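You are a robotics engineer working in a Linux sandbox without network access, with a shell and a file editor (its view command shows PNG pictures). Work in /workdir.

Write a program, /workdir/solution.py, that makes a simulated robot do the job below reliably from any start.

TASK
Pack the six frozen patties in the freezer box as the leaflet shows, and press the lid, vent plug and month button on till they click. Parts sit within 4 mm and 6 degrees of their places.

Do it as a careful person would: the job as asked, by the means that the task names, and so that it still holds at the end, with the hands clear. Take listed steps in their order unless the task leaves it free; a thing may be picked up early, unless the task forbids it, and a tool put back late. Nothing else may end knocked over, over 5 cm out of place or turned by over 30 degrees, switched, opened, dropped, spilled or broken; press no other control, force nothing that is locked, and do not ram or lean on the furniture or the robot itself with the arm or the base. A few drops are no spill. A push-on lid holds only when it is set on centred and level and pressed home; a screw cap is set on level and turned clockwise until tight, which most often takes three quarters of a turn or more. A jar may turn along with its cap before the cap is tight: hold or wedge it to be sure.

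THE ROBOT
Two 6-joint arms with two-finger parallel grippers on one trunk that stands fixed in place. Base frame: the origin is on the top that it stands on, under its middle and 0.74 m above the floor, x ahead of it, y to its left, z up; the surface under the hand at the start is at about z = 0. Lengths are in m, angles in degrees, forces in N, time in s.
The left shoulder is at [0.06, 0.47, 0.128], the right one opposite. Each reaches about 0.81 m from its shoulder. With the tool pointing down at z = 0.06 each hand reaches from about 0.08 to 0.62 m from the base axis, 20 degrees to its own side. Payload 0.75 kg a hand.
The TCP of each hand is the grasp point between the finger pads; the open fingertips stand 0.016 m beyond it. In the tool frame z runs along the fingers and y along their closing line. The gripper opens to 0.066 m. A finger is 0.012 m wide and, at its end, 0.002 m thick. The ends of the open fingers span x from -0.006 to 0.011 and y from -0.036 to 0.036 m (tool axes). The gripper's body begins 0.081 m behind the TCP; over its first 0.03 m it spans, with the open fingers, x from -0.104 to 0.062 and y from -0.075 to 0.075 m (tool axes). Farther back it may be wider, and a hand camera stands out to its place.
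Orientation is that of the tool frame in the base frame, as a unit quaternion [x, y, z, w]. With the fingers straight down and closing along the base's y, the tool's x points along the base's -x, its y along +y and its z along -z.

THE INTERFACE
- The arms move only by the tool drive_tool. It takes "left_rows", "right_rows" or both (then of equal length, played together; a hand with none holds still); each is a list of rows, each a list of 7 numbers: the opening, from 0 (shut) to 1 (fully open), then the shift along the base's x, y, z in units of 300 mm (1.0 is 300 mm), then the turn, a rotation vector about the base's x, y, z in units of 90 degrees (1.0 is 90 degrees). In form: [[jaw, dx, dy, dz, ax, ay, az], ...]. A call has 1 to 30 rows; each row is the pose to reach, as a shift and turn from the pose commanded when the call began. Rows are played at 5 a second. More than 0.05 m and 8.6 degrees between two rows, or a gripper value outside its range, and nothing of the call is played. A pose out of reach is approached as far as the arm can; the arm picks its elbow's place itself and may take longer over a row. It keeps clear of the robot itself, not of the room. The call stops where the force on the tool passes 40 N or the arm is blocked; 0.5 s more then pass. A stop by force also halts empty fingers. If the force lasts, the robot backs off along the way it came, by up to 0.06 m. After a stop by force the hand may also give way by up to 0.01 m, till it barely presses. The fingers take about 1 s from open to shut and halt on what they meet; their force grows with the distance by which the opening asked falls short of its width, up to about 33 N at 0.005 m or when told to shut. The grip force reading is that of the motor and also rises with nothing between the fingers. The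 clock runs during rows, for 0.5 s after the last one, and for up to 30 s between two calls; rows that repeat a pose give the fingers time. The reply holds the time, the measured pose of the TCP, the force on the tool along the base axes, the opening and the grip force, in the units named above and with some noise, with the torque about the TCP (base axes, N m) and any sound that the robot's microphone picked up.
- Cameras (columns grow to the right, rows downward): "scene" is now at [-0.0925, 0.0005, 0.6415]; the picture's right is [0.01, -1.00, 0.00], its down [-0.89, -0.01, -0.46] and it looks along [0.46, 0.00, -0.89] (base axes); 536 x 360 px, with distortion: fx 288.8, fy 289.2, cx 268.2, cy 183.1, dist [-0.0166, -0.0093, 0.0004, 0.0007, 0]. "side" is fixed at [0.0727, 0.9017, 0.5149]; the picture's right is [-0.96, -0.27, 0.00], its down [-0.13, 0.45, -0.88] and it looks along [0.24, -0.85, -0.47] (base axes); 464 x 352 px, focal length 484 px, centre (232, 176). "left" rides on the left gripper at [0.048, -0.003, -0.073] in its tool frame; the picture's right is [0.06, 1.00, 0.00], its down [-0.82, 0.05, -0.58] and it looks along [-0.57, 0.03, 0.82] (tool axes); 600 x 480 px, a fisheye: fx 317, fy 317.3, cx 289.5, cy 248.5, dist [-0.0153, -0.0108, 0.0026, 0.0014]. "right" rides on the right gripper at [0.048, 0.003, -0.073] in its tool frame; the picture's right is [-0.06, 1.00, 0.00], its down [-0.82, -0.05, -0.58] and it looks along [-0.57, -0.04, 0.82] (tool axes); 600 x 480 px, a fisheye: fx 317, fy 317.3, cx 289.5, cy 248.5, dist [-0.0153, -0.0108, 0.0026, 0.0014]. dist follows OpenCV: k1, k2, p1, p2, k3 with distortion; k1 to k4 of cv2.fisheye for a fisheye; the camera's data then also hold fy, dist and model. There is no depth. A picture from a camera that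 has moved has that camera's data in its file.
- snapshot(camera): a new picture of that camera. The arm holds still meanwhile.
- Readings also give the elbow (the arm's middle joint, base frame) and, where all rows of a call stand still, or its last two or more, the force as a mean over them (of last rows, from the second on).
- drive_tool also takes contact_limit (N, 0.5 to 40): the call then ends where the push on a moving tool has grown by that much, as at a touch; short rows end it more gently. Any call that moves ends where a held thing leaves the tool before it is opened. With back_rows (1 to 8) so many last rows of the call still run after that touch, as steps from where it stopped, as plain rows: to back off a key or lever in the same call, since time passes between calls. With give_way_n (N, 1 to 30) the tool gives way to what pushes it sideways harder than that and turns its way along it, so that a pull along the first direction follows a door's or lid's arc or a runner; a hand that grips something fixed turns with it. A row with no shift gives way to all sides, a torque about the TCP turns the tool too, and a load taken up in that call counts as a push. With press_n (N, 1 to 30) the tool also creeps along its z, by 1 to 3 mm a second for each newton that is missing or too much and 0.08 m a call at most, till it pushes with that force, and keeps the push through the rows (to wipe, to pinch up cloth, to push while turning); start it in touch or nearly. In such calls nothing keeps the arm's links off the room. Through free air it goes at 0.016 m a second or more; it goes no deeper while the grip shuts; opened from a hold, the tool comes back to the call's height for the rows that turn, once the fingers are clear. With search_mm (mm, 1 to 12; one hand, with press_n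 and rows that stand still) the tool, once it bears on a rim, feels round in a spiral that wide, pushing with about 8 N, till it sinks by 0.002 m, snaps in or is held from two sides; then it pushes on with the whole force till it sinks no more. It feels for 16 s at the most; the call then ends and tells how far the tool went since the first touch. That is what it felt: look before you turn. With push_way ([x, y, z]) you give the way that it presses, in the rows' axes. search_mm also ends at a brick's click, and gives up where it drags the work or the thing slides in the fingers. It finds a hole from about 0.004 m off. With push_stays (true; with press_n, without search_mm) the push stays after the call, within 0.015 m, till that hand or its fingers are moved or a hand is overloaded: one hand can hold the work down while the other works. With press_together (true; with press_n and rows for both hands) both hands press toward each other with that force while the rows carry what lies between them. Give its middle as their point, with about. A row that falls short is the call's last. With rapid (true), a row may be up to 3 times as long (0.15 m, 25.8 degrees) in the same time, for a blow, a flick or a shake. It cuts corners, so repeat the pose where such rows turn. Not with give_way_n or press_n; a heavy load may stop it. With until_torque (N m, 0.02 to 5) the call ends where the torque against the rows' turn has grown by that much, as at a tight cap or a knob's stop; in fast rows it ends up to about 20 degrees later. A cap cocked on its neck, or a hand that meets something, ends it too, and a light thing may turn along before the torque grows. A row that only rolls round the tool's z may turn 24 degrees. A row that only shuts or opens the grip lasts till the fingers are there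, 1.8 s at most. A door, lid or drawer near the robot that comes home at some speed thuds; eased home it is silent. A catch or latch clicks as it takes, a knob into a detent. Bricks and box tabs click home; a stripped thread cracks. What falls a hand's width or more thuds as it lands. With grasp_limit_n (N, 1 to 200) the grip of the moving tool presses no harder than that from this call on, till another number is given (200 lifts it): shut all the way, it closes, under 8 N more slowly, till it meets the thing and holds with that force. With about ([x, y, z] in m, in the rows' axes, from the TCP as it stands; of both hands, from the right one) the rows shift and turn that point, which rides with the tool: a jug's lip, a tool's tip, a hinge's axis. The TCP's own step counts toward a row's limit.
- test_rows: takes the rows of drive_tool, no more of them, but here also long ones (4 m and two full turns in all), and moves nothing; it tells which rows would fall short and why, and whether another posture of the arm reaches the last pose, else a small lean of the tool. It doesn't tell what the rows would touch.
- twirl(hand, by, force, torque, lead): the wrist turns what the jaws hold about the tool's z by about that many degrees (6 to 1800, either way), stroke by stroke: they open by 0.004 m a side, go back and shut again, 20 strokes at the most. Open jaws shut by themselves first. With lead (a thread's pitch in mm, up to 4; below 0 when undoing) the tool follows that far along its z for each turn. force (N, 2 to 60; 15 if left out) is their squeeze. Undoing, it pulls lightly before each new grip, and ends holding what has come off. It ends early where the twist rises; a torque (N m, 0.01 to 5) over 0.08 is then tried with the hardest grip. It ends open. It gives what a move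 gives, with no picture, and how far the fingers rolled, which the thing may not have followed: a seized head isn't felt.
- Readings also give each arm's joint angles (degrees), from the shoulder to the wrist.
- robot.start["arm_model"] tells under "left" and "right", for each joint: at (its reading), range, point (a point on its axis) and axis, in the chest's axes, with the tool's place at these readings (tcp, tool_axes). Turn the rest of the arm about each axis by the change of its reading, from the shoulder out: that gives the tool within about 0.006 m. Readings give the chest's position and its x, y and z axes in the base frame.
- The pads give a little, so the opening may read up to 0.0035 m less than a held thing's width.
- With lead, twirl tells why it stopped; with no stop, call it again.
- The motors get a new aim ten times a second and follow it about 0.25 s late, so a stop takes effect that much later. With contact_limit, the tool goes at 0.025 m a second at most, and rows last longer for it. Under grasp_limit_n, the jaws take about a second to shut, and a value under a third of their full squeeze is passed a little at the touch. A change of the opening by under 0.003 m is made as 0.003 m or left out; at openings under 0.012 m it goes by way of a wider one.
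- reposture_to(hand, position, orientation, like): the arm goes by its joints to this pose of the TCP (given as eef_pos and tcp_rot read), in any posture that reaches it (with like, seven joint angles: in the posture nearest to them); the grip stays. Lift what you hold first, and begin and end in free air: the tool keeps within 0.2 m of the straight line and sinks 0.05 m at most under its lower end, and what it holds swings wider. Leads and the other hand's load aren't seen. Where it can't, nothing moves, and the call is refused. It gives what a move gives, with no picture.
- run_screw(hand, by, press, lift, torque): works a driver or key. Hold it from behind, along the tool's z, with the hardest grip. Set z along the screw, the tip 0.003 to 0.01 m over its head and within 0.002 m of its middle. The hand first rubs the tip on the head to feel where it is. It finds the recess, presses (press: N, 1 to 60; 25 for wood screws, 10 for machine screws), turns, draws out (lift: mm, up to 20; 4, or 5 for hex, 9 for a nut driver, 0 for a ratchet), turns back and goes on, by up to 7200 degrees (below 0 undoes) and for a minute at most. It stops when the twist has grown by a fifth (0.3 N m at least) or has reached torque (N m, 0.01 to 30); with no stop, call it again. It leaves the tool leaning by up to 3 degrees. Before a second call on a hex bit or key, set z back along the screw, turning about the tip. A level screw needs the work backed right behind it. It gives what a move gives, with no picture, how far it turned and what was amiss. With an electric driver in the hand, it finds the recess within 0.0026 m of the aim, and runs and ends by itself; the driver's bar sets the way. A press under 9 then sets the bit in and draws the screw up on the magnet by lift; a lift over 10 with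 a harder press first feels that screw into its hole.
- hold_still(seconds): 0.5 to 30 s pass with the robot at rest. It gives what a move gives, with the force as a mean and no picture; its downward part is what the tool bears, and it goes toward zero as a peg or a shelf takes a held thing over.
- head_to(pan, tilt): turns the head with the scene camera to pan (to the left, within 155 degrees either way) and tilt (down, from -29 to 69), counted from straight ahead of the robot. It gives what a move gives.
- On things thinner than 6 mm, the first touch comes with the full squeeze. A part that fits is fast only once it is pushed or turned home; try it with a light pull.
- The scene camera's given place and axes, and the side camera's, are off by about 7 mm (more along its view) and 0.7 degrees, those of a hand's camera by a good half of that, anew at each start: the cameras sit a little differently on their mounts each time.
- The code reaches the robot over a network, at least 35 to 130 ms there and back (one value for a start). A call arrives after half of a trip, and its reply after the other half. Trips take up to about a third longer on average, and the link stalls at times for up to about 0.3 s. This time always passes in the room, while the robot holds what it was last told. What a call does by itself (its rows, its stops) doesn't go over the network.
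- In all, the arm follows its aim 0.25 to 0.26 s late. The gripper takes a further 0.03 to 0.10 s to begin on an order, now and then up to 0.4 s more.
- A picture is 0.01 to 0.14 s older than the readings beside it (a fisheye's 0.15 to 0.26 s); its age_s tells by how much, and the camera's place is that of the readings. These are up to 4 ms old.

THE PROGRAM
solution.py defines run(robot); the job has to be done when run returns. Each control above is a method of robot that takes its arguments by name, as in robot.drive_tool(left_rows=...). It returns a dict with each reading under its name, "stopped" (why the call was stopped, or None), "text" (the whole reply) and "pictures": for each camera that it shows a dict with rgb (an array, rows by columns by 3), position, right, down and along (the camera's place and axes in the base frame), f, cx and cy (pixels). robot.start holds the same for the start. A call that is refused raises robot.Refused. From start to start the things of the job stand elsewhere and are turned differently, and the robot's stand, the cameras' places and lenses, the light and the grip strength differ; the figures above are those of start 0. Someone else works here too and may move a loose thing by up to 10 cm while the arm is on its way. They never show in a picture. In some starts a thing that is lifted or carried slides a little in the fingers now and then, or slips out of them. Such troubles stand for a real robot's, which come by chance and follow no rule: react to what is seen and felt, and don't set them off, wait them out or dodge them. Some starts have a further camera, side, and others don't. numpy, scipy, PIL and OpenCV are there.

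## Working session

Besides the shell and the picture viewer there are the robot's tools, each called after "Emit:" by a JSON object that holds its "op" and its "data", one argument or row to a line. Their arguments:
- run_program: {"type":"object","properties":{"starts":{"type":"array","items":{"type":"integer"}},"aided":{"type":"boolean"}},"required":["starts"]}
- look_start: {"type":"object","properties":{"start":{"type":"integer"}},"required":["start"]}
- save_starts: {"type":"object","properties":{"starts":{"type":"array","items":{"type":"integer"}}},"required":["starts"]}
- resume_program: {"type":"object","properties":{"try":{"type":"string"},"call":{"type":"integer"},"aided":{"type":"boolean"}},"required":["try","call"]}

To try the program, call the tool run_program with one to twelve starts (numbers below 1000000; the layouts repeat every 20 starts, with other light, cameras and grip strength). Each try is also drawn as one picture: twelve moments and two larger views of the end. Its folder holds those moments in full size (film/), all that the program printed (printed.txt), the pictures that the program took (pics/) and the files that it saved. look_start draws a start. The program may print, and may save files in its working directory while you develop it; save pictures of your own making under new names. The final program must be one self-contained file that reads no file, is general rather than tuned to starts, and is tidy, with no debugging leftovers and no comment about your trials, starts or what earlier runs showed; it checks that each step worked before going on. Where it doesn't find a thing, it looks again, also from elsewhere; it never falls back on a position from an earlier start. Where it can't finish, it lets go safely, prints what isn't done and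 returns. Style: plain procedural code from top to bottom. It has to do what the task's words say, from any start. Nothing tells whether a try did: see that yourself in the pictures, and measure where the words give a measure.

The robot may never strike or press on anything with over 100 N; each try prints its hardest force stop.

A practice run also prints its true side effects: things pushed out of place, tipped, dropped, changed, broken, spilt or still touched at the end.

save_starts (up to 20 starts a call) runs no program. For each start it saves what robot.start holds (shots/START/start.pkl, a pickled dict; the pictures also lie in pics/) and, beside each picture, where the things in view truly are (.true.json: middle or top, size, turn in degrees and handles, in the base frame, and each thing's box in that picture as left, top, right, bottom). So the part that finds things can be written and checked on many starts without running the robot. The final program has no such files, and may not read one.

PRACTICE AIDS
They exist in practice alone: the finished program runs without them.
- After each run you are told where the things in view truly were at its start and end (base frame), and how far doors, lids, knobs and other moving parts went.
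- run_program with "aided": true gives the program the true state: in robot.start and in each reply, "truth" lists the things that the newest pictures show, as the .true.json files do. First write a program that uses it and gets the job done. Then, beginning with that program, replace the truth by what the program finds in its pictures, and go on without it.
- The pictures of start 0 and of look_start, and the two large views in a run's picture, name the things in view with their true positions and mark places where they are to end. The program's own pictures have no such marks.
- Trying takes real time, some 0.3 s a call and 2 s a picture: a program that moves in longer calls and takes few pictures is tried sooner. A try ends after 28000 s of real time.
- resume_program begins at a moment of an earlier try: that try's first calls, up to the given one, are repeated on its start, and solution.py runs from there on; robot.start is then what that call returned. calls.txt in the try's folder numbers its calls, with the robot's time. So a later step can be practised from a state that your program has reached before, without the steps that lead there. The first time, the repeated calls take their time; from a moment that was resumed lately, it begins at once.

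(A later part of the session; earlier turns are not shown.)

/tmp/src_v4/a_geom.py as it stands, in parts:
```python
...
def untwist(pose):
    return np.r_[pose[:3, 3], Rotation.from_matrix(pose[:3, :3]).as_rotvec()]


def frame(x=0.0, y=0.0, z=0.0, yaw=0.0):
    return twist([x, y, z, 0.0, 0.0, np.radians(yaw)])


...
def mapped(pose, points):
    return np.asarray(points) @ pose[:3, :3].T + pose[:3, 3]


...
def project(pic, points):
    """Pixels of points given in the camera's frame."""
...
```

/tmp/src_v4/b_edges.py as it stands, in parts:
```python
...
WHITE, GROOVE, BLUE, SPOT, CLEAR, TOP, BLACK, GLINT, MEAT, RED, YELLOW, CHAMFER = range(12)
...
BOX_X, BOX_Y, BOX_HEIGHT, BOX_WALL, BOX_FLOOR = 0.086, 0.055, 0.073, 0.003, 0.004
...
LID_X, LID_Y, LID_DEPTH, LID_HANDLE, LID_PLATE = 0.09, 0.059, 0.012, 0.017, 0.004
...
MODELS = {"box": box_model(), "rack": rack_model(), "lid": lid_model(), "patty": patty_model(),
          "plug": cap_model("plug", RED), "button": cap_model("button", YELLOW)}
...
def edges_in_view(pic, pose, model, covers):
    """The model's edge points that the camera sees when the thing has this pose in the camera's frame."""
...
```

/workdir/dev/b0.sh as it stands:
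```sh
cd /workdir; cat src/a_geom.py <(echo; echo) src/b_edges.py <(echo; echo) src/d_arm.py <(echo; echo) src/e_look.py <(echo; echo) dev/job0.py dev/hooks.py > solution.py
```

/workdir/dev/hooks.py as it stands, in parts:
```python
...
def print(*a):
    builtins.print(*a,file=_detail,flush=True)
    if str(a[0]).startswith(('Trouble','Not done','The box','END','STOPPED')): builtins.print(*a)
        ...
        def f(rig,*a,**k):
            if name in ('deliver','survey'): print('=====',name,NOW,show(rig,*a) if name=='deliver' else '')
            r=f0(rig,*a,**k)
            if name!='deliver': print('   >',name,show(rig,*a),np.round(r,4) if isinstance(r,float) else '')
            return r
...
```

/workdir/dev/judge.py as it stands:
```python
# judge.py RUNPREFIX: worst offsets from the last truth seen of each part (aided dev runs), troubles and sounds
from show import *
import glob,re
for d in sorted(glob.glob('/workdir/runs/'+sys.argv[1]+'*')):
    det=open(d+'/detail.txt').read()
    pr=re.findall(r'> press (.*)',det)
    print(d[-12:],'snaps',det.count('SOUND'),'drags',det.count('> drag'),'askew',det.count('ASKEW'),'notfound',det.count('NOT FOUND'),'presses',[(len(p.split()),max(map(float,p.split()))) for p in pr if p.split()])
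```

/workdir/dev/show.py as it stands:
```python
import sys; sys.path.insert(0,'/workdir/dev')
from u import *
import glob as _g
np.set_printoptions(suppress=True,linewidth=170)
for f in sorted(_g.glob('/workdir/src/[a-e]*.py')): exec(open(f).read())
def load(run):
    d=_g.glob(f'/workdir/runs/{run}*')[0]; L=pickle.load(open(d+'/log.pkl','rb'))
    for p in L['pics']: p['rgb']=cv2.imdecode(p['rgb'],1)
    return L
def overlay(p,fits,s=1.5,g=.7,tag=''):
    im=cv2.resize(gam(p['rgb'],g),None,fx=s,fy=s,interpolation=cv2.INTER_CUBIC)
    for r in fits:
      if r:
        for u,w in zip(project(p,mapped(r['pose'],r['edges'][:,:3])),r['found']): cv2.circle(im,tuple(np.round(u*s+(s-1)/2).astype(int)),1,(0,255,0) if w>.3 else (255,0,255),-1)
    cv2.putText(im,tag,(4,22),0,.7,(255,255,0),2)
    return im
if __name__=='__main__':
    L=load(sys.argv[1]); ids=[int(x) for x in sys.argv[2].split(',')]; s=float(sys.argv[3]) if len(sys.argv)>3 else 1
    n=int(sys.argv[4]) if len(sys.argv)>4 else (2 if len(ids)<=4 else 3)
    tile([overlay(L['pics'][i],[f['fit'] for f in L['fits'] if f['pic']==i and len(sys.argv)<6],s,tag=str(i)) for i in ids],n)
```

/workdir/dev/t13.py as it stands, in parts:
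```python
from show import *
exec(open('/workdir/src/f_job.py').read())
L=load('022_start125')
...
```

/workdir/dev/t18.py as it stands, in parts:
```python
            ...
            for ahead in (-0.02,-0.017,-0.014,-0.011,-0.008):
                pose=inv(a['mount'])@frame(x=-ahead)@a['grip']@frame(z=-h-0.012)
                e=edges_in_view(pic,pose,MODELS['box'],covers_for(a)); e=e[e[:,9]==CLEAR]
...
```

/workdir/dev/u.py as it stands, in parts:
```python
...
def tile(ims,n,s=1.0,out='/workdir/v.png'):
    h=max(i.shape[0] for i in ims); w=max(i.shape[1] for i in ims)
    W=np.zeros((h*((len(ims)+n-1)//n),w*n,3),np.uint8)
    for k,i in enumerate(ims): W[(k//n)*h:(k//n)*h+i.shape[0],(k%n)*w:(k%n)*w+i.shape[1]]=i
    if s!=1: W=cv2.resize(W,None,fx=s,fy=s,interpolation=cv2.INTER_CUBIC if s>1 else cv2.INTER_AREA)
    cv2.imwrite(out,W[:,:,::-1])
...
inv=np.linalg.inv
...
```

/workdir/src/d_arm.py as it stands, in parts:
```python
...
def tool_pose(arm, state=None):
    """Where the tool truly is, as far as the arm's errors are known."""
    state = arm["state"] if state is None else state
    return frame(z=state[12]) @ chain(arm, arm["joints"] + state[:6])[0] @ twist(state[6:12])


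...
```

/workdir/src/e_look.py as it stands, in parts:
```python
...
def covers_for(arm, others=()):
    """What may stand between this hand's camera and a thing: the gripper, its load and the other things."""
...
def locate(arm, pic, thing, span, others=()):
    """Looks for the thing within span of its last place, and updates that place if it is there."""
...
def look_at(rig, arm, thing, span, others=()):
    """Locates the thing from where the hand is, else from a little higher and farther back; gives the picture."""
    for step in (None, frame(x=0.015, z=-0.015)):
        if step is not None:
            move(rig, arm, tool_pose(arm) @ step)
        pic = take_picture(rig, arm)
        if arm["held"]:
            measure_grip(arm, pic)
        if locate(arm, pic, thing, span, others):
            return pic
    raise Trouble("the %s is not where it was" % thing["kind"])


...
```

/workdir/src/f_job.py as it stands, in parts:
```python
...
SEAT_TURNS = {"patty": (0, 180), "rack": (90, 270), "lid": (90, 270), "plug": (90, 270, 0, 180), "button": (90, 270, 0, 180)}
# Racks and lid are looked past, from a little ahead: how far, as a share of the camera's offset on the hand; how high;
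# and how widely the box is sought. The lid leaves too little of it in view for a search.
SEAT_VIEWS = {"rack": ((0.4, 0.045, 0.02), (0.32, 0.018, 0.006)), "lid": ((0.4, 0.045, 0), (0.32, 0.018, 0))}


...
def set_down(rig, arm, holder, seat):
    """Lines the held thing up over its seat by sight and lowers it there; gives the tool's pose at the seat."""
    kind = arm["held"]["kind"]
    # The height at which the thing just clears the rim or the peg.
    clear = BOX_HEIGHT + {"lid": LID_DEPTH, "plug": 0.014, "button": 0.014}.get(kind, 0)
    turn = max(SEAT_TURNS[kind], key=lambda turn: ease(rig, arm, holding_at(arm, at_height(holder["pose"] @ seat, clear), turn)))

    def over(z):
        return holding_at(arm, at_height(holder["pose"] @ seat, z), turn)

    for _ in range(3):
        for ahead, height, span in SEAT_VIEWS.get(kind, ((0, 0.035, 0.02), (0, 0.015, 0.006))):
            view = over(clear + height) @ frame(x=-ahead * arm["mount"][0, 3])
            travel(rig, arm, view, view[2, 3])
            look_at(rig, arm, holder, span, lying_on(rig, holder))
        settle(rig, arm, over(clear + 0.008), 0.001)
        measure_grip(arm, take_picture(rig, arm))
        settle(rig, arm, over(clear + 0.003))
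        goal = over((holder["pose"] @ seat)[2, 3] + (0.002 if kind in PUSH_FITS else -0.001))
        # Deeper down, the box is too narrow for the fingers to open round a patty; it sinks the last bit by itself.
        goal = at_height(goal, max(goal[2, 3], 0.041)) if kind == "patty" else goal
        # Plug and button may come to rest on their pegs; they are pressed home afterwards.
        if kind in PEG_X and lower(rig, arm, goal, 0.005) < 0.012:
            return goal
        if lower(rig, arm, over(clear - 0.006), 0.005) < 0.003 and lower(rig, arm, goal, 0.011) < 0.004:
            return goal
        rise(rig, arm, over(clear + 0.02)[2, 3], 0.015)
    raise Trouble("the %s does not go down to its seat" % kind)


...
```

Emit:
{"op": "run_program", "data": {
  "starts": [123,125,127,129,130,132],
  "aided": true
}}

```text
start 123: the program ran to its end; ended at 1290 s after 693 calls; force stops 0; side effects: none; picture: runs/023_start123/film.png
truly, at the start (base frame, m): freezer box middle [0.265, 0.182, 0.037], turned 43.0 degrees; patty rack middle [0.294, 0.505, 0.015], turned -90.0 degrees; frozen patty middle [0.231, 0.365, 0.012], turned -90.0 degrees; frozen patty middle [0.331, 0.366, 0.012], turned 40.0 degrees; patty rack middle [0.431, 0.505, 0.015], turned -90.0 degrees; frozen patty middle [0.431, 0.366, 0.012], turned -20.0 degrees; frozen patty middle [0.233, -0.073, 0.012], turned 110.0 degrees; patty rack middle [0.293, -0.211, 0.015], turned -90.0 degrees; frozen patty middle [0.333, -0.072, 0.012], turned 50.0 degrees; frozen patty middle [0.433, -0.072, 0.012], turned -180.0 degrees; freezer box lid middle [0.432, -0.204, 0.019], turned -90.0 degrees; vent plug middle [0.204, 0.421, 0.011], turned -54.0 degrees; month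 button middle [0.192, -0.256, 0.011], turned -129.0 degrees; red tray middle [0.334, -0.168, 0.006], turned -90.0 degrees; freezer box leaflet middle [0.594, 0.148, 0.133], turned -90.0 degrees; black tray middle [0.331, 0.462, 0.006], turned -90.0 degrees
truly, at the end (base frame, m): freezer box middle [0.198, 0.039, 0.037], turned 0.0 degrees; patty rack middle [0.198, 0.039, 0.015], turned 180.0 degrees; frozen patty middle [0.154, 0.039, 0.016], turned -27.0 degrees; frozen patty middle [0.241, 0.039, 0.016], turned 110.0 degrees; patty rack middle [0.197, 0.039, 0.037], turned 180.0 degrees; frozen patty middle [0.153, 0.039, 0.038], turned 71.0 degrees; frozen patty middle [0.241, 0.038, 0.038], turned 32.0 degrees; patty rack middle [0.199, 0.04, 0.059], turned 0.0 degrees; frozen patty middle [0.243, 0.041, 0.06], turned -48.0 degrees; frozen patty middle [0.156, 0.039, 0.06], turned 74.0 degrees; freezer box lid middle [0.198, 0.039, 0.08], turned 0.0 degrees; vent plug middle [0.144, 0.04, 0.085], turned -131.0 degrees; month button middle [0.252, 0.039, 0.085], turned -38.0 degrees; black tray middle [0.331, 0.462, 0.006], turned -90.0 degrees; napkin middle [0.324, 0.726, 0.025], its own corners [[0.361, 0.772, 0.001], [0.2, 0.743, 0.008], [0.355, 0.656, 0.036], [0.446, 0.681, 0.002]], 21% lying open; red tray middle [0.334, -0.168, 0.006], turned -90.0 degrees
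Trouble: the box is not where it was
The box is packed; lid, vent plug and month button have clicked home.
END [1289.8, 693]

start 125: the program ran to its end; ended at 1282 s after 697 calls; force stops 0; side effects: none; picture: runs/023_start125/film.png
truly, at the start (base frame, m): freezer box middle [0.234, 0.168, 0.037], turned -174.0 degrees; patty rack middle [0.345, 0.508, 0.015], turned -90.0 degrees; frozen patty middle [0.282, 0.369, 0.012], turned -90.0 degrees; frozen patty middle [0.382, 0.369, 0.012], turned 40.0 degrees; patty rack middle [0.482, 0.508, 0.015], turned -90.0 degrees; frozen patty middle [0.482, 0.369, 0.012], turned -20.0 degrees; frozen patty middle [0.282, -0.069, 0.012], turned 110.0 degrees; patty rack middle [0.341, -0.208, 0.015], turned -90.0 degrees; frozen patty middle [0.382, -0.069, 0.012], turned 50.0 degrees; frozen patty middle [0.482, -0.069, 0.012], turned -180.0 degrees; freezer box lid middle [0.48, -0.201, 0.019], turned -90.0 degrees; vent plug middle [0.163, 0.552, 0.007], turned -19.0 degrees; month button middle [0.106, -0.093, 0.007], turned 158.0 degrees; red tray middle [0.382, -0.165, 0.006], turned -90.0 degrees; black tray middle [0.382, 0.465, 0.006], turned -90.0 degrees; freezer box leaflet middle [0.643, 0.15, 0.133], turned -90.0 degrees
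truly, at the end (base frame, m): freezer box middle [0.174, 0.04, 0.037], turned 177.0 degrees; patty rack middle [0.174, 0.039, 0.015], turned 178.0 degrees; frozen patty middle [0.129, 0.041, 0.016], turned -80.0 degrees; frozen patty middle [0.215, 0.037, 0.016], turned 101.0 degrees; patty rack middle [0.173, 0.04, 0.037], turned 178.0 degrees; frozen patty middle [0.13, 0.04, 0.038], turned 70.0 degrees; frozen patty middle [0.217, 0.038, 0.038], turned 6.0 degrees; patty rack middle [0.174, 0.039, 0.059], turned -3.0 degrees; frozen patty middle [0.217, 0.037, 0.06], turned -24.0 degrees; frozen patty middle [0.131, 0.04, 0.06], turned 75.0 degrees; freezer box lid middle [0.174, 0.04, 0.08], turned -3.0 degrees; vent plug middle [0.12, 0.042, 0.084], turned -50.0 degrees; month button middle [0.228, 0.037, 0.085], turned -175.0 degrees; black tray middle [0.382, 0.465, 0.006], turned -90.0 degrees; napkin middle [0.374, 0.726, 0.025], its own corners [[0.411, 0.772, 0.001], [0.25, 0.743, 0.008], [0.405, 0.656, 0.036], [0.496, 0.681, 0.002]], 21% lying open; red tray middle [0.382, -0.165, 0.006], turned -90.0 degrees
Trouble: the patty is not where it was
The box is packed; lid, vent plug and month button have clicked home.
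END [1282.1, 697]

start 127: the program ran to its end; ended at 1296 s after 719 calls; force stops 0; side effects: none; picture: runs/023_start127/film.png
truly, at the start (base frame, m): freezer box middle [0.39, -0.014, 0.037], turned 147.0 degrees; patty rack middle [0.345, 0.358, 0.015], turned -90.0 degrees; frozen patty middle [0.282, 0.219, 0.012], turned -90.0 degrees; frozen patty middle [0.382, 0.219, 0.012], turned 40.0 degrees; patty rack middle [0.482, 0.358, 0.015], turned -90.0 degrees; frozen patty middle [0.482, 0.219, 0.012], turned -20.0 degrees; frozen patty middle [0.282, -0.219, 0.012], turned 110.0 degrees; patty rack middle [0.341, -0.358, 0.015], turned -90.0 degrees; frozen patty middle [0.382, -0.219, 0.012], turned 50.0 degrees; frozen patty middle [0.482, -0.219, 0.012], turned -180.0 degrees; freezer box lid middle [0.48, -0.351, 0.019], turned -90.0 degrees; vent plug middle [0.133, 0.262, 0.007], turned -73.0 degrees; month button middle [0.062, -0.22, 0.007], turned -58.0 degrees; red tray middle [0.382, -0.315, 0.006], turned -90.0 degrees; black tray middle [0.382, 0.315, 0.006], turned -90.0 degrees; freezer box leaflet middle [0.643, 0.0, 0.133], turned -90.0 degrees
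truly, at the end (base frame, m): freezer box middle [0.246, 0.0, 0.037], turned -179.0 degrees; patty rack middle [0.246, 0.0, 0.015], turned -179.0 degrees; frozen patty middle [0.201, -0.001, 0.016], turned -28.0 degrees; frozen patty middle [0.287, 0.001, 0.016], turned 102.0 degrees; patty rack middle [0.246, -0.001, 0.037], turned -179.0 degrees; frozen patty middle [0.202, -0.001, 0.038], turned 71.0 degrees; frozen patty middle [0.291, 0.001, 0.038], turned 29.0 degrees; patty rack middle [0.246, 0.001, 0.059], turned 1.0 degrees; frozen patty middle [0.29, 0.002, 0.06], turned -40.0 degrees; frozen patty middle [0.203, 0.001, 0.06], turned 72.0 degrees; freezer box lid middle [0.246, 0.0, 0.08], turned 1.0 degrees; vent plug middle [0.192, -0.002, 0.084], turned -83.0 degrees; month button middle [0.3, 0.001, 0.085], turned -57.0 degrees; napkin middle [0.374, 0.576, 0.025], its own corners [[0.412, 0.621, 0.001], [0.251, 0.593, 0.008], [0.405, 0.506, 0.036], [0.496, 0.531, 0.002]], 21% lying open; red tray middle [0.382, -0.315, 0.006], turned -90.0 degrees; black tray middle [0.382, 0.315, 0.006], turned -90.0 degrees
The box is packed; lid, vent plug and month button have clicked home.
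END [1295.8, 719]

start 129: the program ran to its end; ended at 1357 s after 737 calls; force stops 0; side effects: none; picture: runs/023_start129/film.png
truly, at the start (base frame, m): freezer box middle [0.238, 0.165, 0.037], turned -123.0 degrees; patty rack middle [0.295, 0.508, 0.015], turned -90.0 degrees; frozen patty middle [0.232, 0.369, 0.012], turned -90.0 degrees; frozen patty middle [0.332, 0.369, 0.012], turned 40.0 degrees; patty rack middle [0.432, 0.508, 0.015], turned -90.0 degrees; frozen patty middle [0.432, 0.369, 0.012], turned -20.0 degrees; frozen patty middle [0.232, -0.069, 0.012], turned 110.0 degrees; patty rack middle [0.291, -0.208, 0.015], turned -90.0 degrees; frozen patty middle [0.332, -0.069, 0.012], turned 50.0 degrees; frozen patty middle [0.432, -0.069, 0.012], turned -180.0 degrees; freezer box lid middle [0.43, -0.201, 0.019], turned -90.0 degrees; vent plug middle [0.2, 0.461, 0.011], turned 12.0 degrees; month button middle [0.09, -0.063, 0.007], turned 50.0 degrees; black tray middle [0.332, 0.465, 0.006], turned -90.0 degrees; red tray middle [0.332, -0.165, 0.006], turned -90.0 degrees; freezer box leaflet middle [0.593, 0.15, 0.133], turned -90.0 degrees
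truly, at the end (base frame, m): freezer box middle [0.19, 0.04, 0.037], turned 178.0 degrees; patty rack middle [0.191, 0.041, 0.015], turned 178.0 degrees; frozen patty middle [0.146, 0.041, 0.016], turned -28.0 degrees; frozen patty middle [0.233, 0.04, 0.016], turned 100.0 degrees; patty rack middle [0.189, 0.041, 0.037], turned 179.0 degrees; frozen patty middle [0.147, 0.04, 0.038], turned 76.0 degrees; frozen patty middle [0.233, 0.039, 0.038], turned 18.0 degrees; patty rack middle [0.19, 0.04, 0.059], turned -2.0 degrees; frozen patty middle [0.234, 0.038, 0.06], turned -53.0 degrees; frozen patty middle [0.146, 0.04, 0.06], turned 76.0 degrees; freezer box lid middle [0.19, 0.04, 0.08], turned -2.0 degrees; vent plug middle [0.136, 0.042, 0.084], turned 23.0 degrees; month button middle [0.244, 0.038, 0.085], turned 79.0 degrees; black tray middle [0.332, 0.465, 0.006], turned -90.0 degrees; napkin middle [0.324, 0.726, 0.025], its own corners [[0.362, 0.771, 0.001], [0.201, 0.743, 0.008], [0.355, 0.656, 0.036], [0.446, 0.681, 0.002]], 21% lying open; red tray middle [0.332, -0.165, 0.006], turned -90.0 degrees
Trouble: the lid is not where it was
The box is packed; lid, vent plug and month button have clicked home.
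END [1357.3, 737]

start 130: the program ran to its end; ended at 1415 s after 757 calls; force stops 0; side effects: none; picture: runs/023_start130/film.png
truly, at the start (base frame, m): freezer box middle [0.174, 0.032, 0.037], turned 63.0 degrees; patty rack middle [0.295, 0.408, 0.015], turned -90.0 degrees; frozen patty middle [0.232, 0.269, 0.012], turned -90.0 degrees; frozen patty middle [0.332, 0.269, 0.012], turned 40.0 degrees; patty rack middle [0.432, 0.408, 0.015], turned -90.0 degrees; frozen patty middle [0.432, 0.269, 0.012], turned -20.0 degrees; frozen patty middle [0.232, -0.169, 0.012], turned 110.0 degrees; patty rack middle [0.291, -0.308, 0.015], turned -90.0 degrees; frozen patty middle [0.332, -0.169, 0.012], turned 50.0 degrees; frozen patty middle [0.432, -0.169, 0.012], turned -180.0 degrees; freezer box lid middle [0.43, -0.301, 0.019], turned -90.0 degrees; vent plug middle [0.213, 0.447, 0.011], turned -5.0 degrees; month button middle [0.006, -0.242, 0.007], turned -15.0 degrees; red tray middle [0.332, -0.265, 0.006], turned -90.0 degrees; freezer box leaflet middle [0.593, 0.05, 0.133], turned -90.0 degrees; black tray middle [0.332, 0.365, 0.006], turned -90.0 degrees
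truly, at the end (base frame, m): freezer box middle [0.2, 0.005, 0.037], turned 4.0 degrees; patty rack middle [0.202, 0.004, 0.015], turned -176.0 degrees; frozen patty middle [0.157, 0.002, 0.016], turned -4.0 degrees; frozen patty middle [0.244, 0.007, 0.016], turned 156.0 degrees; patty rack middle [0.199, 0.006, 0.037], turned -176.0 degrees; frozen patty middle [0.155, 0.003, 0.038], turned 77.0 degrees; frozen patty middle [0.242, 0.008, 0.038], turned 32.0 degrees; patty rack middle [0.2, 0.006, 0.059], turned 4.0 degrees; frozen patty middle [0.244, 0.008, 0.06], turned -22.0 degrees; frozen patty middle [0.156, 0.003, 0.06], turned -108.0 degrees; freezer box lid middle [0.2, 0.005, 0.08], turned 4.0 degrees; vent plug middle [0.146, 0.001, 0.084], turned -80.0 degrees; month button middle [0.254, 0.009, 0.085], turned -23.0 degrees; black tray middle [0.332, 0.365, 0.006], turned -90.0 degrees; napkin middle [0.324, 0.626, 0.025], its own corners [[0.361, 0.672, 0.001], [0.2, 0.643, 0.008], [0.355, 0.556, 0.036], [0.446, 0.581, 0.002]], 21% lying open; red tray middle [0.332, -0.265, 0.006], turned -90.0 degrees
Trouble: the box is not where it was
Trouble: the box is not where it was
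The box is packed; lid, vent plug and month button have clicked home.
END [1415.0, 757]

start 132: the program ran to its end; ended at 1240 s after 670 calls; force stops 0; side effects: none; picture: runs/023_start132/film.png
truly, at the start (base frame, m): freezer box middle [0.286, 0.05, 0.037], turned 147.0 degrees; patty rack middle [0.345, 0.408, 0.015], turned -90.0 degrees; frozen patty middle [0.282, 0.269, 0.012], turned -90.0 degrees; frozen patty middle [0.382, 0.269, 0.012], turned 40.0 degrees; patty rack middle [0.482, 0.408, 0.015], turned -90.0 degrees; frozen patty middle [0.482, 0.269, 0.012], turned -20.0 degrees; frozen patty middle [0.282, -0.169, 0.012], turned 110.0 degrees; patty rack middle [0.341, -0.308, 0.015], turned -90.0 degrees; frozen patty middle [0.382, -0.169, 0.012], turned 50.0 degrees; frozen patty middle [0.482, -0.169, 0.012], turned -180.0 degrees; freezer box lid middle [0.48, -0.301, 0.019], turned -90.0 degrees; vent plug middle [0.104, 0.276, 0.007], turned 177.0 degrees; month button middle [0.107, -0.164, 0.007], turned 33.0 degrees; red tray middle [0.382, -0.265, 0.006], turned -90.0 degrees; black tray middle [0.382, 0.365, 0.006], turned -90.0 degrees; freezer box leaflet middle [0.643, 0.05, 0.133], turned -90.0 degrees
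truly, at the end (base frame, m): freezer box middle [0.21, -0.017, 0.037], turned -175.0 degrees; patty rack middle [0.212, -0.017, 0.015], turned -175.0 degrees; frozen patty middle [0.169, -0.022, 0.016], turned 32.0 degrees; frozen patty middle [0.255, -0.012, 0.016], turned 155.0 degrees; patty rack middle [0.211, -0.017, 0.037], turned -174.0 degrees; frozen patty middle [0.168, -0.021, 0.038], turned 74.0 degrees; frozen patty middle [0.255, -0.013, 0.038], turned 36.0 degrees; patty rack middle [0.212, -0.016, 0.059], turned 5.0 degrees; frozen patty middle [0.255, -0.012, 0.06], turned -45.0 degrees; frozen patty middle [0.169, -0.021, 0.06], turned 85.0 degrees; freezer box lid middle [0.21, -0.017, 0.08], turned 5.0 degrees; vent plug middle [0.157, -0.022, 0.085], turned 171.0 degrees; month button middle [0.264, -0.013, 0.085], turned 17.0 degrees; black tray middle [0.382, 0.365, 0.006], turned -90.0 degrees; napkin middle [0.374, 0.626, 0.025], its own corners [[0.412, 0.671, 0.001], [0.251, 0.643, 0.008], [0.405, 0.556, 0.036], [0.496, 0.581, 0.002]], 21% lying open; red tray middle [0.382, -0.265, 0.006], turned -90.0 degrees
The box is packed; lid, vent plug and month button have clicked home.
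END [1239.5, 670]
```

```bash
cd /workdir; (cd dev; python3 judge.py 023); grep -n -B4 -A2 "NOT FOUND" runs/023_start1{23,25,29,30}/detail.txt | cut -c1-180 | sed 's/runs.023_start//;s/.detail.txt//' | head -90
```

```text
023_start123 snaps 3 drags 0 askew 0 notfound 2 presses [(14, 24.0), (11, 26.0), (15, 24.0)]
023_start125 snaps 3 drags 1 askew 0 notfound 2 presses [(18, 27.0), (11, 27.0), (15, 24.0)]
023_start127 snaps 3 drags 1 askew 0 notfound 0 presses [(16, 27.0), (14, 26.0), (22, 31.0)]
023_start129 snaps 3 drags 2 askew 0 notfound 2 presses [(15, 25.0), (16, 23.0), (15, 24.0)]
023_start130 snaps 3 drags 1 askew 0 notfound 4 presses [(16, 25.0), (14, 26.0), (17, 27.0)]
023_start132 snaps 3 drags 1 askew 0 notfound 0 presses [(13, 23.0), (15, 25.0), (15, 23.0)]
123-174-   > lower z 0.0332 miss [ 1.2  0.5  0.4 -0.1 -0.3 -0.3] F [-2.  -1.5  2.4] -0.0004
123-175-   > grasp lid right yaw 3 wrist -32 lean 0 room 0.068 opening 0.0156 
123-176-  [76] held lid 1.00 n83 at [-9.4  0.1 19.3] change [-1.4  0.1  0.1 -0.2 -0.1  0. ]
123-177-  [77] held lid 1.00 n83 at [-9.6 -0.  19.4] change [-0.2 -0.1  0.  -0.2  0.1  0. ]
123:178:  [77] box NOT FOUND true [0.198, 0.041] z0.0 y-1.0 t0
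123-179-  [78] held lid 0.99 n83 at [-9.4  0.1 19.3] change [ 0.2  0.1 -0.1  0.1 -0.   0.1]
123:180:  [78] box NOT FOUND true [0.198, 0.041] z0.0 y-1.0 t0
123-181-Trouble: the box is not where it was
123-182-   > lower z 0.0325 miss [ 0.8  0.3  0.1  0.  -0.3  0.3] F [-0.4  0.3  3.7] -0.0001
--
125-29-  [13] rack 0.76 n242 at [191.6  46.5   4.5] 179.9 moved [-0.7 -0.1  0.5  0.2] true [0.174, 0.041] z0.004 y177.0 t0
125-30-   > check_seat off rack [-0.7 -0.1  0.5] 
125-31-===== deliver [188.2, 92] ('patty', [0.29, 0.367])
125-32-  [14] patty 1.00 n60 at [292.6 375.1   2.3] -0.0 moved [ 2.6  7.6  0.3 -0. ] true [0.282, 0.369] z0.004 y-90.0 t0
125:33:  [15] patty NOT FOUND true [0.332, 0.411] z0.004 y-89.0 t0
125:34:  [16] patty NOT FOUND true [0.332, 0.411] z0.004 y-89.0 t0
125-35-Trouble: the patty is not where it was
125-36-===== survey [207.8, 102] 
--
129-179-   > check_seat off patty [-0.7 -0.5  0.1] 
129-180-  [75] box 0.91 n212 at [189.8  43.3  73. ] -2.7 moved [ 0.5  2.4  0.  -0.1] true [0.19, 0.039] z0.0 y178.0 t0
129-181-===== deliver [950.5, 520] ('lid', [0.428, -0.213])
129-182-  [76] lid 1.00 n193 at [ 433.7 -191.8   16.1] -90.6 moved [ 6.2 20.7  2.1 -0.6] true [0.43, -0.201] z0.004 y-90.0 t0
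129:183:  [77] lid NOT FOUND true [0.405, -0.146] z0.004 y-90.0 t0
129:184:  [78] lid NOT FOUND true [0.405, -0.146] z0.004 y-90.0 t0
129-185-Trouble: the lid is not where it was
129-186-===== survey [970.4, 530] 
--
130-180-   > lower z 0.0357 miss [ 0.2  0.3  1.1  0.2 -0.4  0.1] F [-8.2 -2.7  1.3] -0.0011
130-181-   > grasp lid right yaw -2 wrist -25 lean -0 room 0.083 opening 0.0155 
130-182-  [78] held lid 1.00 n76 at [-7.   0.2 19. ] change [ 1.   0.2 -0.1 -0.3  0.2 -0.1]
130-183-  [79] held lid 1.00 n76 at [-7.1  0.1 19. ] change [-0.1 -0.  -0.  -0.   0.1  0.1]
130:184:  [79] box NOT FOUND true [0.199, 0.005] z0.0 y4.0 t0
130-185-  [80] held lid 1.00 n76 at [-7.1  0.2 18.9] change [ 0.   0.  -0.   0.  -0.1  0. ]
130:186:  [80] box NOT FOUND true [0.199, 0.005] z0.0 y4.0 t0
130-187-Trouble: the box is not where it was
130-188-   > lower z 0.0348 miss [ 0.1 -0.2 -0.4 -0.  -0.   0. ] F [3.1 1.5 2.9] 0.0004
--
130-198-   > lower z 0.0355 miss [-0.4  0.1 -0.5 -0.   0.   0. ] F [2.2 1.2 3.7] 0.0005
130-199-   > grasp lid right yaw -2 wrist -24 lean 0 room 0.095 opening 0.0155 
130-200-  [86] held lid 1.00 n74 at [-8.4  0.3 18.1] change [-0.4  0.3 -0.2 -0.4 -0.4 -0. ]
130-201-  [87] held lid 1.00 n74 at [-8.5  0.4 18.1] change [-0.1  0.  -0.   0.   0.1  0.1]
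130:202:  [87] box NOT FOUND true [0.199, 0.005] z0.0 y4.0 t0
130-203-  [88] held lid 1.00 n74 at [-8.5  0.4 18.1] change [ 0.   0.  -0.   0.  -0.1 -0. ]
130:204:  [88] box NOT FOUND true [0.199, 0.005] z0.0 y4.0 t0
130-205-Trouble: the box is not where it was
130-206-   > lower z 0.0338 miss [ 0.4  1.1 -0.  -0.  -0.1  0.1] F [-2.  -1.8  4.7] 0.0
```

```bash
cd /workdir/dev; python3 - <<'EOF'
from show import *
ims=[]
for run,ids in (('023_start123',[77,85]),('023_start130',[79,87,95,96])):
    L=load(run)
    for i in ids:
        pic=L['pics'][i]; F=[f for f in L['fits'] if f['pic']==i and f['what']=='box']
        if not F: print(run,i,'no'); continue
        arm,thing,span,others,k=pickle.loads(F[0]['before'])
        pose=inv(tool_pose(arm)@arm['mount'])@thing['pose']
        e=edges_in_view(pic,pose,MODELS['box'],[]); e2=edges_in_view(pic,pose,MODELS['box'],covers_for(arm,others))
        print(run,i,'mount',np.round(arm['mount'][:3,3]*1e3,1),'box in tool',np.round(untwist(arm['mount']@pose)[:3]*1e3,1),len(e),len(e2),F[0]['fit'] and F[0]['fit']['share'])
        ims.append(overlay(pic,[dict(pose=pose,edges=e,found=np.array([any((x==e2).all(1)) for x in e])*1.0)],1.6,tag='%s %d'%(run[-3:],i))[:220])
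tile(ims,2)
EOF
```

```text
023_start123 77 mount [ 41.1   5.  -67.1] box in tool [ 4.7 -0.4 73.7] 262 81 None
023_start123 85 mount [ 41.1   5.  -67.1] box in tool [ 7.8 -1.3 74.7] 262 81 0.5432098765432098
023_start130 79 mount [ 39.    0.4 -70.5] box in tool [ 5.6  1.4 71.5] 262 0 None
023_start130 87 mount [ 39.    0.4 -70.5] box in tool [ 5.6  1.9 70.2] 262 41 None
023_start130 95 mount [ 39.    0.4 -70.5] box in tool [ 6.  -0.1 70.2] 262 81 0.6296296296296297
023_start130 96 mount [ 39.    0.4 -70.5] box in tool [ 2.9  0.  47.6] 262 81 0.5925925925925926
```

View /workdir/v.png

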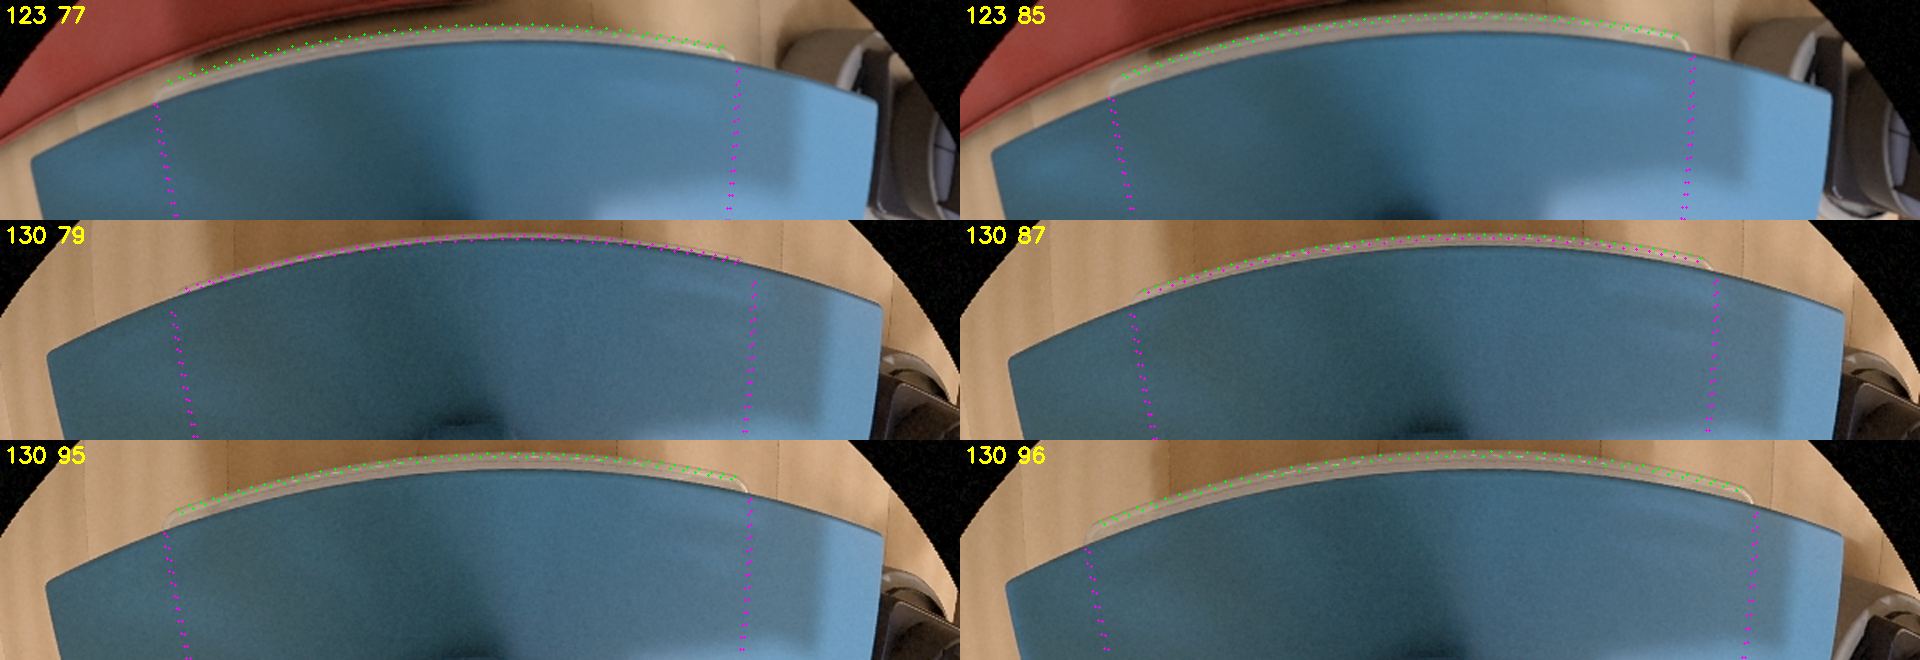

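```bash
cd /workdir/dev; cat > t19.py <<'EOF'
from show import *
L=load('023_start130')
f=[f for f in L['fits'] if f['what']=='box' and f['pic']==95][0]
arm,thing,span,others,k=pickle.loads(f['before']); pic=L['pics'][95]
for mx,mz in ((0.035,-0.066),(0.039,-0.07),(0.048,-0.073),(0.056,-0.08)):
    a=dict(arm); a['mount']=arm['mount'].copy(); a['mount'][0,3]=mx; a['mount'][2,3]=mz
    a['grip']=arm['grip'].copy(); a['grip'][:3,3]=[-0.008,0,0.019]
    for h in (0.045,0.03,0.018):
        row=[]
        for ahead in (0.013,0.016,0.019,0.022,0.025,0.028):
            pose=inv(a['mount'])@frame(x=ahead)@a['grip']@frame(z=-h-0.012)
            e=edges_in_view(pic,pose,MODELS['box'],covers_for(a)); e=e[e[:,9]==CLEAR]
            s=np.sign((a['grip'][:3,:3]@[0,1,0])[0])
            gapx=project(pic,mapped(inv(a['mount'])@a['grip'],[0,s*LID_Y,0]))[1]-project(pic,mapped(pose,[0,s*BOX_Y,0]))[1]
            row.append('%2d+%d(%2.0fpx)'%((abs(abs(e[:,1])-BOX_Y)<1e-4).sum(),(abs(abs(e[:,1])-BOX_Y)>1e-4).sum(),gapx))
        print(mx,h,*row)
EOF
python3 t19.py
```

```text
0.035 0.045  0+0(-4px)  0+0( 2px) 12+0( 8px)  8+0(14px)  5+2(20px)  3+1(26px)
0.035 0.03  0+0( 2px) 14+0( 9px)  8+0(16px)  6+2(22px)  4+4(29px)  2+3(35px)
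0.035 0.018 17+0( 8px) 12+0(16px)  7+2(23px)  5+1(30px)  3+2(37px)  0+4(44px)
0.039 0.045  0+0( 2px) 41+0( 8px) 25+0(14px) 15+2(20px)  9+4(26px)  6+4(32px)
0.039 0.03 41+0( 7px) 27+0(14px) 18+2(21px) 11+2(27px)  7+4(34px)  5+6(40px)
0.039 0.018 31+0(12px) 21+0(19px) 14+2(27px)  8+4(34px)  6+6(41px)  4+5(48px)
0.048 0.045 41+0(14px) 41+2(20px) 41+4(26px) 41+4(33px) 41+6(38px) 27+8(44px)
0.048 0.03 41+0(17px) 41+2(24px) 41+4(31px) 41+6(37px) 29+6(44px) 19+8(50px)
0.048 0.018 41+0(20px) 41+2(27px) 41+4(35px) 35+6(42px) 23+6(49px) 15+8(56px)
0.056 0.045 41+2(23px) 41+4(29px) 41+6(35px) 41+6(41px) 41+8(47px) 41+10(52px)
0.056 0.03 41+2(24px) 41+4(31px) 41+6(37px) 41+6(44px) 41+8(50px) 41+10(56px)
0.056 0.018 41+2(25px) 41+4(32px) 41+4(39px) 41+6(46px) 41+8(53px) 41+10(60px)
```

```bash
cd /workdir && python3 - <<'EOF'
def sub(path, old, new):
    s=open(path).read(); assert s.count(old)==1,(path,old,s.count(old)); open(path,'w').write(s.replace(old,new))
J='src/f_job.py'; A='src/d_arm.py'; E='src/e_look.py'
sub(J,'''# Racks and lid are looked past, from a little ahead: how far, as a share of the camera's offset on the hand; how high;
# and how widely the box is sought. The lid leaves too little of it in view for a search.
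SEAT_VIEWS = {"rack": ((0.4, 0.045, 0.02), (0.32, 0.018, 0.006)), "lid": ((0.4, 0.045, 0), (0.32, 0.018, 0))}
''','''# Racks and lid are looked past, from a little ahead: how far, how high, and how widely the box is sought.
# The lid leaves too little of the box in view for a search.
SEAT_VIEWS = {"rack": ((0.02, 0.045, 0.02), (0.016, 0.018, 0.006)), "lid": ((0.022, 0.04, 0), (0.017, 0.018, 0))}
''')
sub(J,'frame(x=-ahead * arm["mount"][0, 3])','frame(x=-ahead)')
sub(E,'''    """Locates the thing from where the hand is, else from a little higher and farther back; gives the picture."""''','''    """Locates the thing from where the hand is, else from a little higher and farther back; gives the picture.

    With no span, the look only refines a place that has just been seen, as far as the thing shows.
    """''')
sub(E,'''        if locate(arm, pic, thing, span, others):
            return pic''','''        if locate(arm, pic, thing, span, others) or not span:
            return pic''')
EOF
grep -n -A3 -B3 "> drag" runs/023_start1*/detail.txt | grep -E "drag|check_seat" | sed 's/runs.023_start//;s/.detail.txt//' | cut -c1-150; cd dev; python3 t6.py 023; python3 t10.py 023 | cut -c1-170
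```

```text
125-56-   > check_seat off patty [-2.2  1.5 -0.7] 
125:58:   > drag [ 2.2 -1.5] F 10 8 9 9 10 9 8 9 5 
125-61-   > check_seat off patty [-1.  -0.1 -0.9] 
127-117-   > check_seat off patty [-2.4 -0.5  4.6] 
127:119:   > drag [2.4 0.5] F 3 3 0 2 3 1 2 3 2 
127-122-   > check_seat off patty [ 1.5  0.7 -0.1] 
129-117-   > check_seat off patty [-0.2 -2.4 -0.8] 
129:119:   > drag [0.2 2.4] F 1 4 10 4 5 5 3 
129-122-   > check_seat off patty [ 0.5 -0.6  0.4] 
129-174-   > check_seat off patty [-1.  -4.5 -0.6] 
129:176:   > drag [1.  4.5] F 4 2 4 5 4 4 9 4 
129-179-   > check_seat off patty [-0.7 -0.5  0.1] 
130-100-   > check_seat off patty [-0.8  4.  -0.5] 
130:102:   > drag [ 0.8 -4. ] F 6 6 5 5 5 3 
130-105-   > check_seat off patty [-0.4  0.1  0.3] 
132-47-   > check_seat off patty [-0.6  2.8 -0.2] 
132:49:   > drag [ 0.6 -2.8] F 4 7 5 5 5 5 3 
132-52-   > check_seat off patty [-0.  -1.  -0.6] 
125 l z [6.  1.7 1.7] n 9 hand [ 0.1 -0.2] [ 1.  -2.2] [ 1.1 -2.2] [ 1.9 -2.7] patty [ 0.9 -2. ] rack [-0.3 -0.3]
127 r z [9.7 6.1 1.1] n 9 hand [-0.5 -1.6] [1.2 1.6] [1.3 1.8] [4.9 5.4] patty [4.8 1.5] rack [0.9 0.3]
129 r z [10.8  4.3  2.2] n 7 hand [-0.3 -0.3] [0.3 2. ] [0.3 2.2] [0.7 4. ] patty [1.2 3.1] rack [0.6 1.3]
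129 r z [5.7 3.6 1.1] n 8 hand [ 0.5 -0.4] [1.  4.1] [0.9 4.4] [0.4 6.5] patty [0.3 4.9] rack [0.1 0.7]
130 l z [4.8 3.4 1.4] n 6 hand [-0.2 -0.6] [ 0.5 -4. ] [ 0.6 -4.1] [ 0.7 -5.3] patty [ 0.8 -4.5] rack [ 0.3 -0.6]
132 l z [6.8 4.3 2.1] n 7 hand [-0.5  0.7] [ 0.3 -2.9] [ 0.4 -3. ] [ 1.  -5.2] patty [ 1.2 -3.2] rack [0.6 0.6]
0 far  023_start123 l z 41.8 gap 9.5 open +3.1 held off [-0.   0.4] after [0.4 0.6] 0.7 rack moved [-0.1  0.1] Fz 3 -6
0 far  023_start125 l z 41.6 gap 9.0 open +3.2 held off [-1.   0.3] after [-1.6 -0.4] 1.7 rack moved [ 0.1 -0.1] Fz 3 -6
0 far  023_start127 l z 40.3 gap 8.1 open +3.6 held off [-1.1  0. ] after [-1.8 -0.1] 1.8 rack moved [ 0.3 -0.2] Fz 2 -6
0 far  023_start129 l z 41.4 gap 7.7 open +2.1 held off [-1.1  0.6] after [-1.7  0. ] 1.7 rack moved [ 0.2 -0.3] Fz 2 -6
0 far  023_start130 l z 40.9 gap 10.2 open +4.0 held off [-0.4  0.1] after [-0.4 -0.3] 0.5 rack moved [ 0.6 -0.3] Fz 4 -6
0 far  023_start132 l z 42.1 gap 10.3 open +4.0 held off [0.2 0.6] after [0.1 1.5] 1.5 rack moved [ 0.6 -1.3] Fz 3 -6
0 near 023_start123 l z 41.5 gap 8.4 open +1.9 held off [ 0.1 -1. ] after [-0.3 -0.5] 0.6 rack moved [-0.9 -0.4] Fz 4 -6
0 near 023_start125 l z 41.4 gap 8.7 open +2.1 held off [0.4 0.5] after [-2.2  1.4] 2.6 rack moved [-0.6 -0.1] Fz 3 -6
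0 near 023_start127 l z 39.7 gap 8.5 open +3.2 held off [-0.7  0.3] after [-1.4  0.1] 1.4 rack moved [0.2 1.3] Fz 2 -6
0 near 023_start129 l z 41.5 gap 5.8 open +2.1 held off [-0.5 -0.3] after [-1.1 -1.7] 2.0 rack moved [-1.1 -0.9] Fz 3 -5
0 near 023_start130 l z 40.9 gap 9.3 open +2.9 held off [-0.2  0.2] after [-0.8  0.6] 1.0 rack moved [0.4 0.1] Fz 3 -5
0 near 023_start132 l z 40.3 gap 8.6 open +1.2 held off [-0.6 -0.1] after [-0.5  2.9] 2.9 rack moved [-0.8 -2. ] Fz 2 -4
1 far  023_start123 r z 55.7 gap 0.6 open +3.1 held off [0.8 0.8] after [ 1.7 -0.6] 1.8 rack moved [0.1 0.3] Fz 8 -4
1 far  023_start125 r z 54.1 gap 0.7 open +4.1 held off [0.3 1.7] after [0.5 0.7] 0.8 rack moved [0.4 1.2] Fz 11 -6
1 far  023_start127 r z 55.0 gap 0.7 open +4.0 held off [0.6 1.7] after [-2.4 -0.5] 2.5 rack moved [-0.5 -0.5] Fz 9 -5
1 far  023_start129 r z 54.5 gap 1.1 open +4.1 held off [-0.1  1.9] after [-0.1 -2.4] 2.4 rack moved [1.6 1.1] Fz 11 -5
1 far  023_start130 r z 54.4 gap 0.6 open +4.0 held off [0.1 1.6] after [-0.9 -1.5] 1.7 rack moved [0.4 0.3] Fz 12 -5
1 far  023_start132 r z 53.9 gap 0.8 open +4.0 held off [0.5 1.5] after [ 0.7 -0.5] 0.9 rack moved [0.3 1.2] Fz 12 -6
1 near 023_start123 l z 55.6 gap 0.3 open +3.8 held off [ 0.4 -1.2] after [ 0.3 -0.2] 0.4 rack moved [ 0.3 -0.2] Fz 7 -7
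1 near 023_start125 l z 53.2 gap 0.7 open +4.2 held off [ 1.4 -1.4] after [ 1.4 -1. ] 1.7 rack moved [-0.9 -0.4] Fz 10 -6
1 near 023_start127 l z 52.8 gap 0.4 open +4.0 held off [ 0.1 -1.4] after [-0.1  1.5] 1.5 rack moved [ 0.1 -1.5] Fz 6 -6
1 near 023_start129 l z 56.1 gap 1.3 open +3.8 held off [ 1.2 -0.7] after [ 0.7 -0.4] 0.8 rack moved [-0.  -0.2] Fz 9 -5
1 near 023_start130 l z 53.2 gap 1.2 open +4.0 held off [ 0.  -1.9] after [-0.4  4.1] 4.1 rack moved [-0.6  1.5] Fz 14 -3
1 near 023_start132 l z 54.4 gap 0.7 open +4.0 held off [ 0.1 -1.1] after [-0.1 -0.3] 0.3 rack moved [-0.1  0.1] Fz 8 -5
2 far  023_start123 r z 77.0 gap 0.3 open +4.1 held off [0.4 0.9] after [1.2 0.7] 1.4 rack moved [-0.  -0.1] Fz 5 -3
2 far  023_start125 r z 75.4 gap 0.4 open +4.0 held off [-0.2  0.1] after [-0.  0.] 0.0 rack moved [0.2 0. ] Fz 8 -6
2 far  023_start127 r z 77.3 gap 0.5 open +4.0 held off [0.6 0.4] after [0.3 0. ] 0.3 rack moved [0.2 0.2] Fz 11 -6
2 far  023_start129 r z 76.9 gap 0.3 open +3.8 held off [0.9 0.7] after [-1.   0.7] 1.2 rack moved [-0.  -0.2] Fz 7 -3
2 far  023_start130 r z 75.2 gap 1.0 open +8.2 held off [0.6 1. ] after [ 1.  -0.9] 1.4 rack moved [-0.9  0.3] Fz 13 -3
2 far  023_start132 r z 76.9 gap 0.9 open +4.1 held off [0.6 1. ] after [0.3 0.3] 0.4 rack moved [ 0.1 -0.3] Fz 11 -5
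2 near 023_start123 r z 77.8 gap 0.6 open +3.8 held off [-0.1  0.9] after [ 0.  -1.4] 1.4 rack moved [0.4 0. ] Fz 6 -6
2 near 023_start125 r z 73.4 gap 0.7 open +4.0 held off [0.1 0.4] after [ 0.6 -0.5] 0.8 rack moved [-0.7  0.3] Fz 7 -5
2 near 023_start127 r z 73.3 gap 1.1 open +4.0 held off [1.1 1.3] after [0.5 1.1] 1.2 rack moved [-0.2  0.3] Fz 8 -5
2 near 023_start129 r z 79.4 gap 0.5 open +3.0 held off [-0.3 -0.5] after [-0.8 -4.6] 4.6 rack moved [-0.2 -1.1] Fz 9 -6
2 near 023_start130 r z 76.8 gap 0.6 open +4.2 held off [-0.1  0.5] after [-0.6  0.4] 0.7 rack moved [-0.3  0.1] Fz 9 -6
2 near 023_start132 r z 76.0 gap 0.5 open +4.0 held off [0.2 0.1] after [ 0.4 -0.2] 0.4 rack moved [-0.2  0.2] Fz 6 -6
```

```bash
cd /workdir && ls runs/023_start123 | head -20; grep -h "Trouble" runs/0{12,13,17,22,23}*/detail.txt | sed 's/[0-9.]\+/N/g' | sort | uniq -c | sort -rn; ls -d runs/0{12,13,17,22,23}* | wc -l; awk 'length>120{c[FILENAME]++} END{for(f in c) print f,c[f]}' src/*.py; python3 -m pyflakes --version 2>&1 | head -1; python3 -m pycodestyle --version 2>&1 | head -1
```

```text
calls.txt
detail.txt
film
film.png
log.pkl
pics
printed.txt
solution.py
      8 Trouble: the box is not where it was
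      4 Trouble: the patty is not where it was
      3 Trouble: the rack is not where it was
      2 Trouble: the lid is not where it was
      1 Trouble: the rack slipped out of the fingers
      1 Trouble: the plug does not go down to its seat
      1 Trouble: the patty slipped out of the fingers
      1 Trouble: the lid slipped out of the fingers
      1 Trouble: a place is out of the right arm's reach
38
src/d_arm.py 3
src/b_edges.py 7
src/e_look.py 1
src/f_job.py 12
src/c_find.py 1
python3.13: No module named pyflakes
python3.13: No module named pycodestylegrep: runs/012*/detail.txt: No such file or directory
grep: runs/013*/detail.txt: No such file or directory
```

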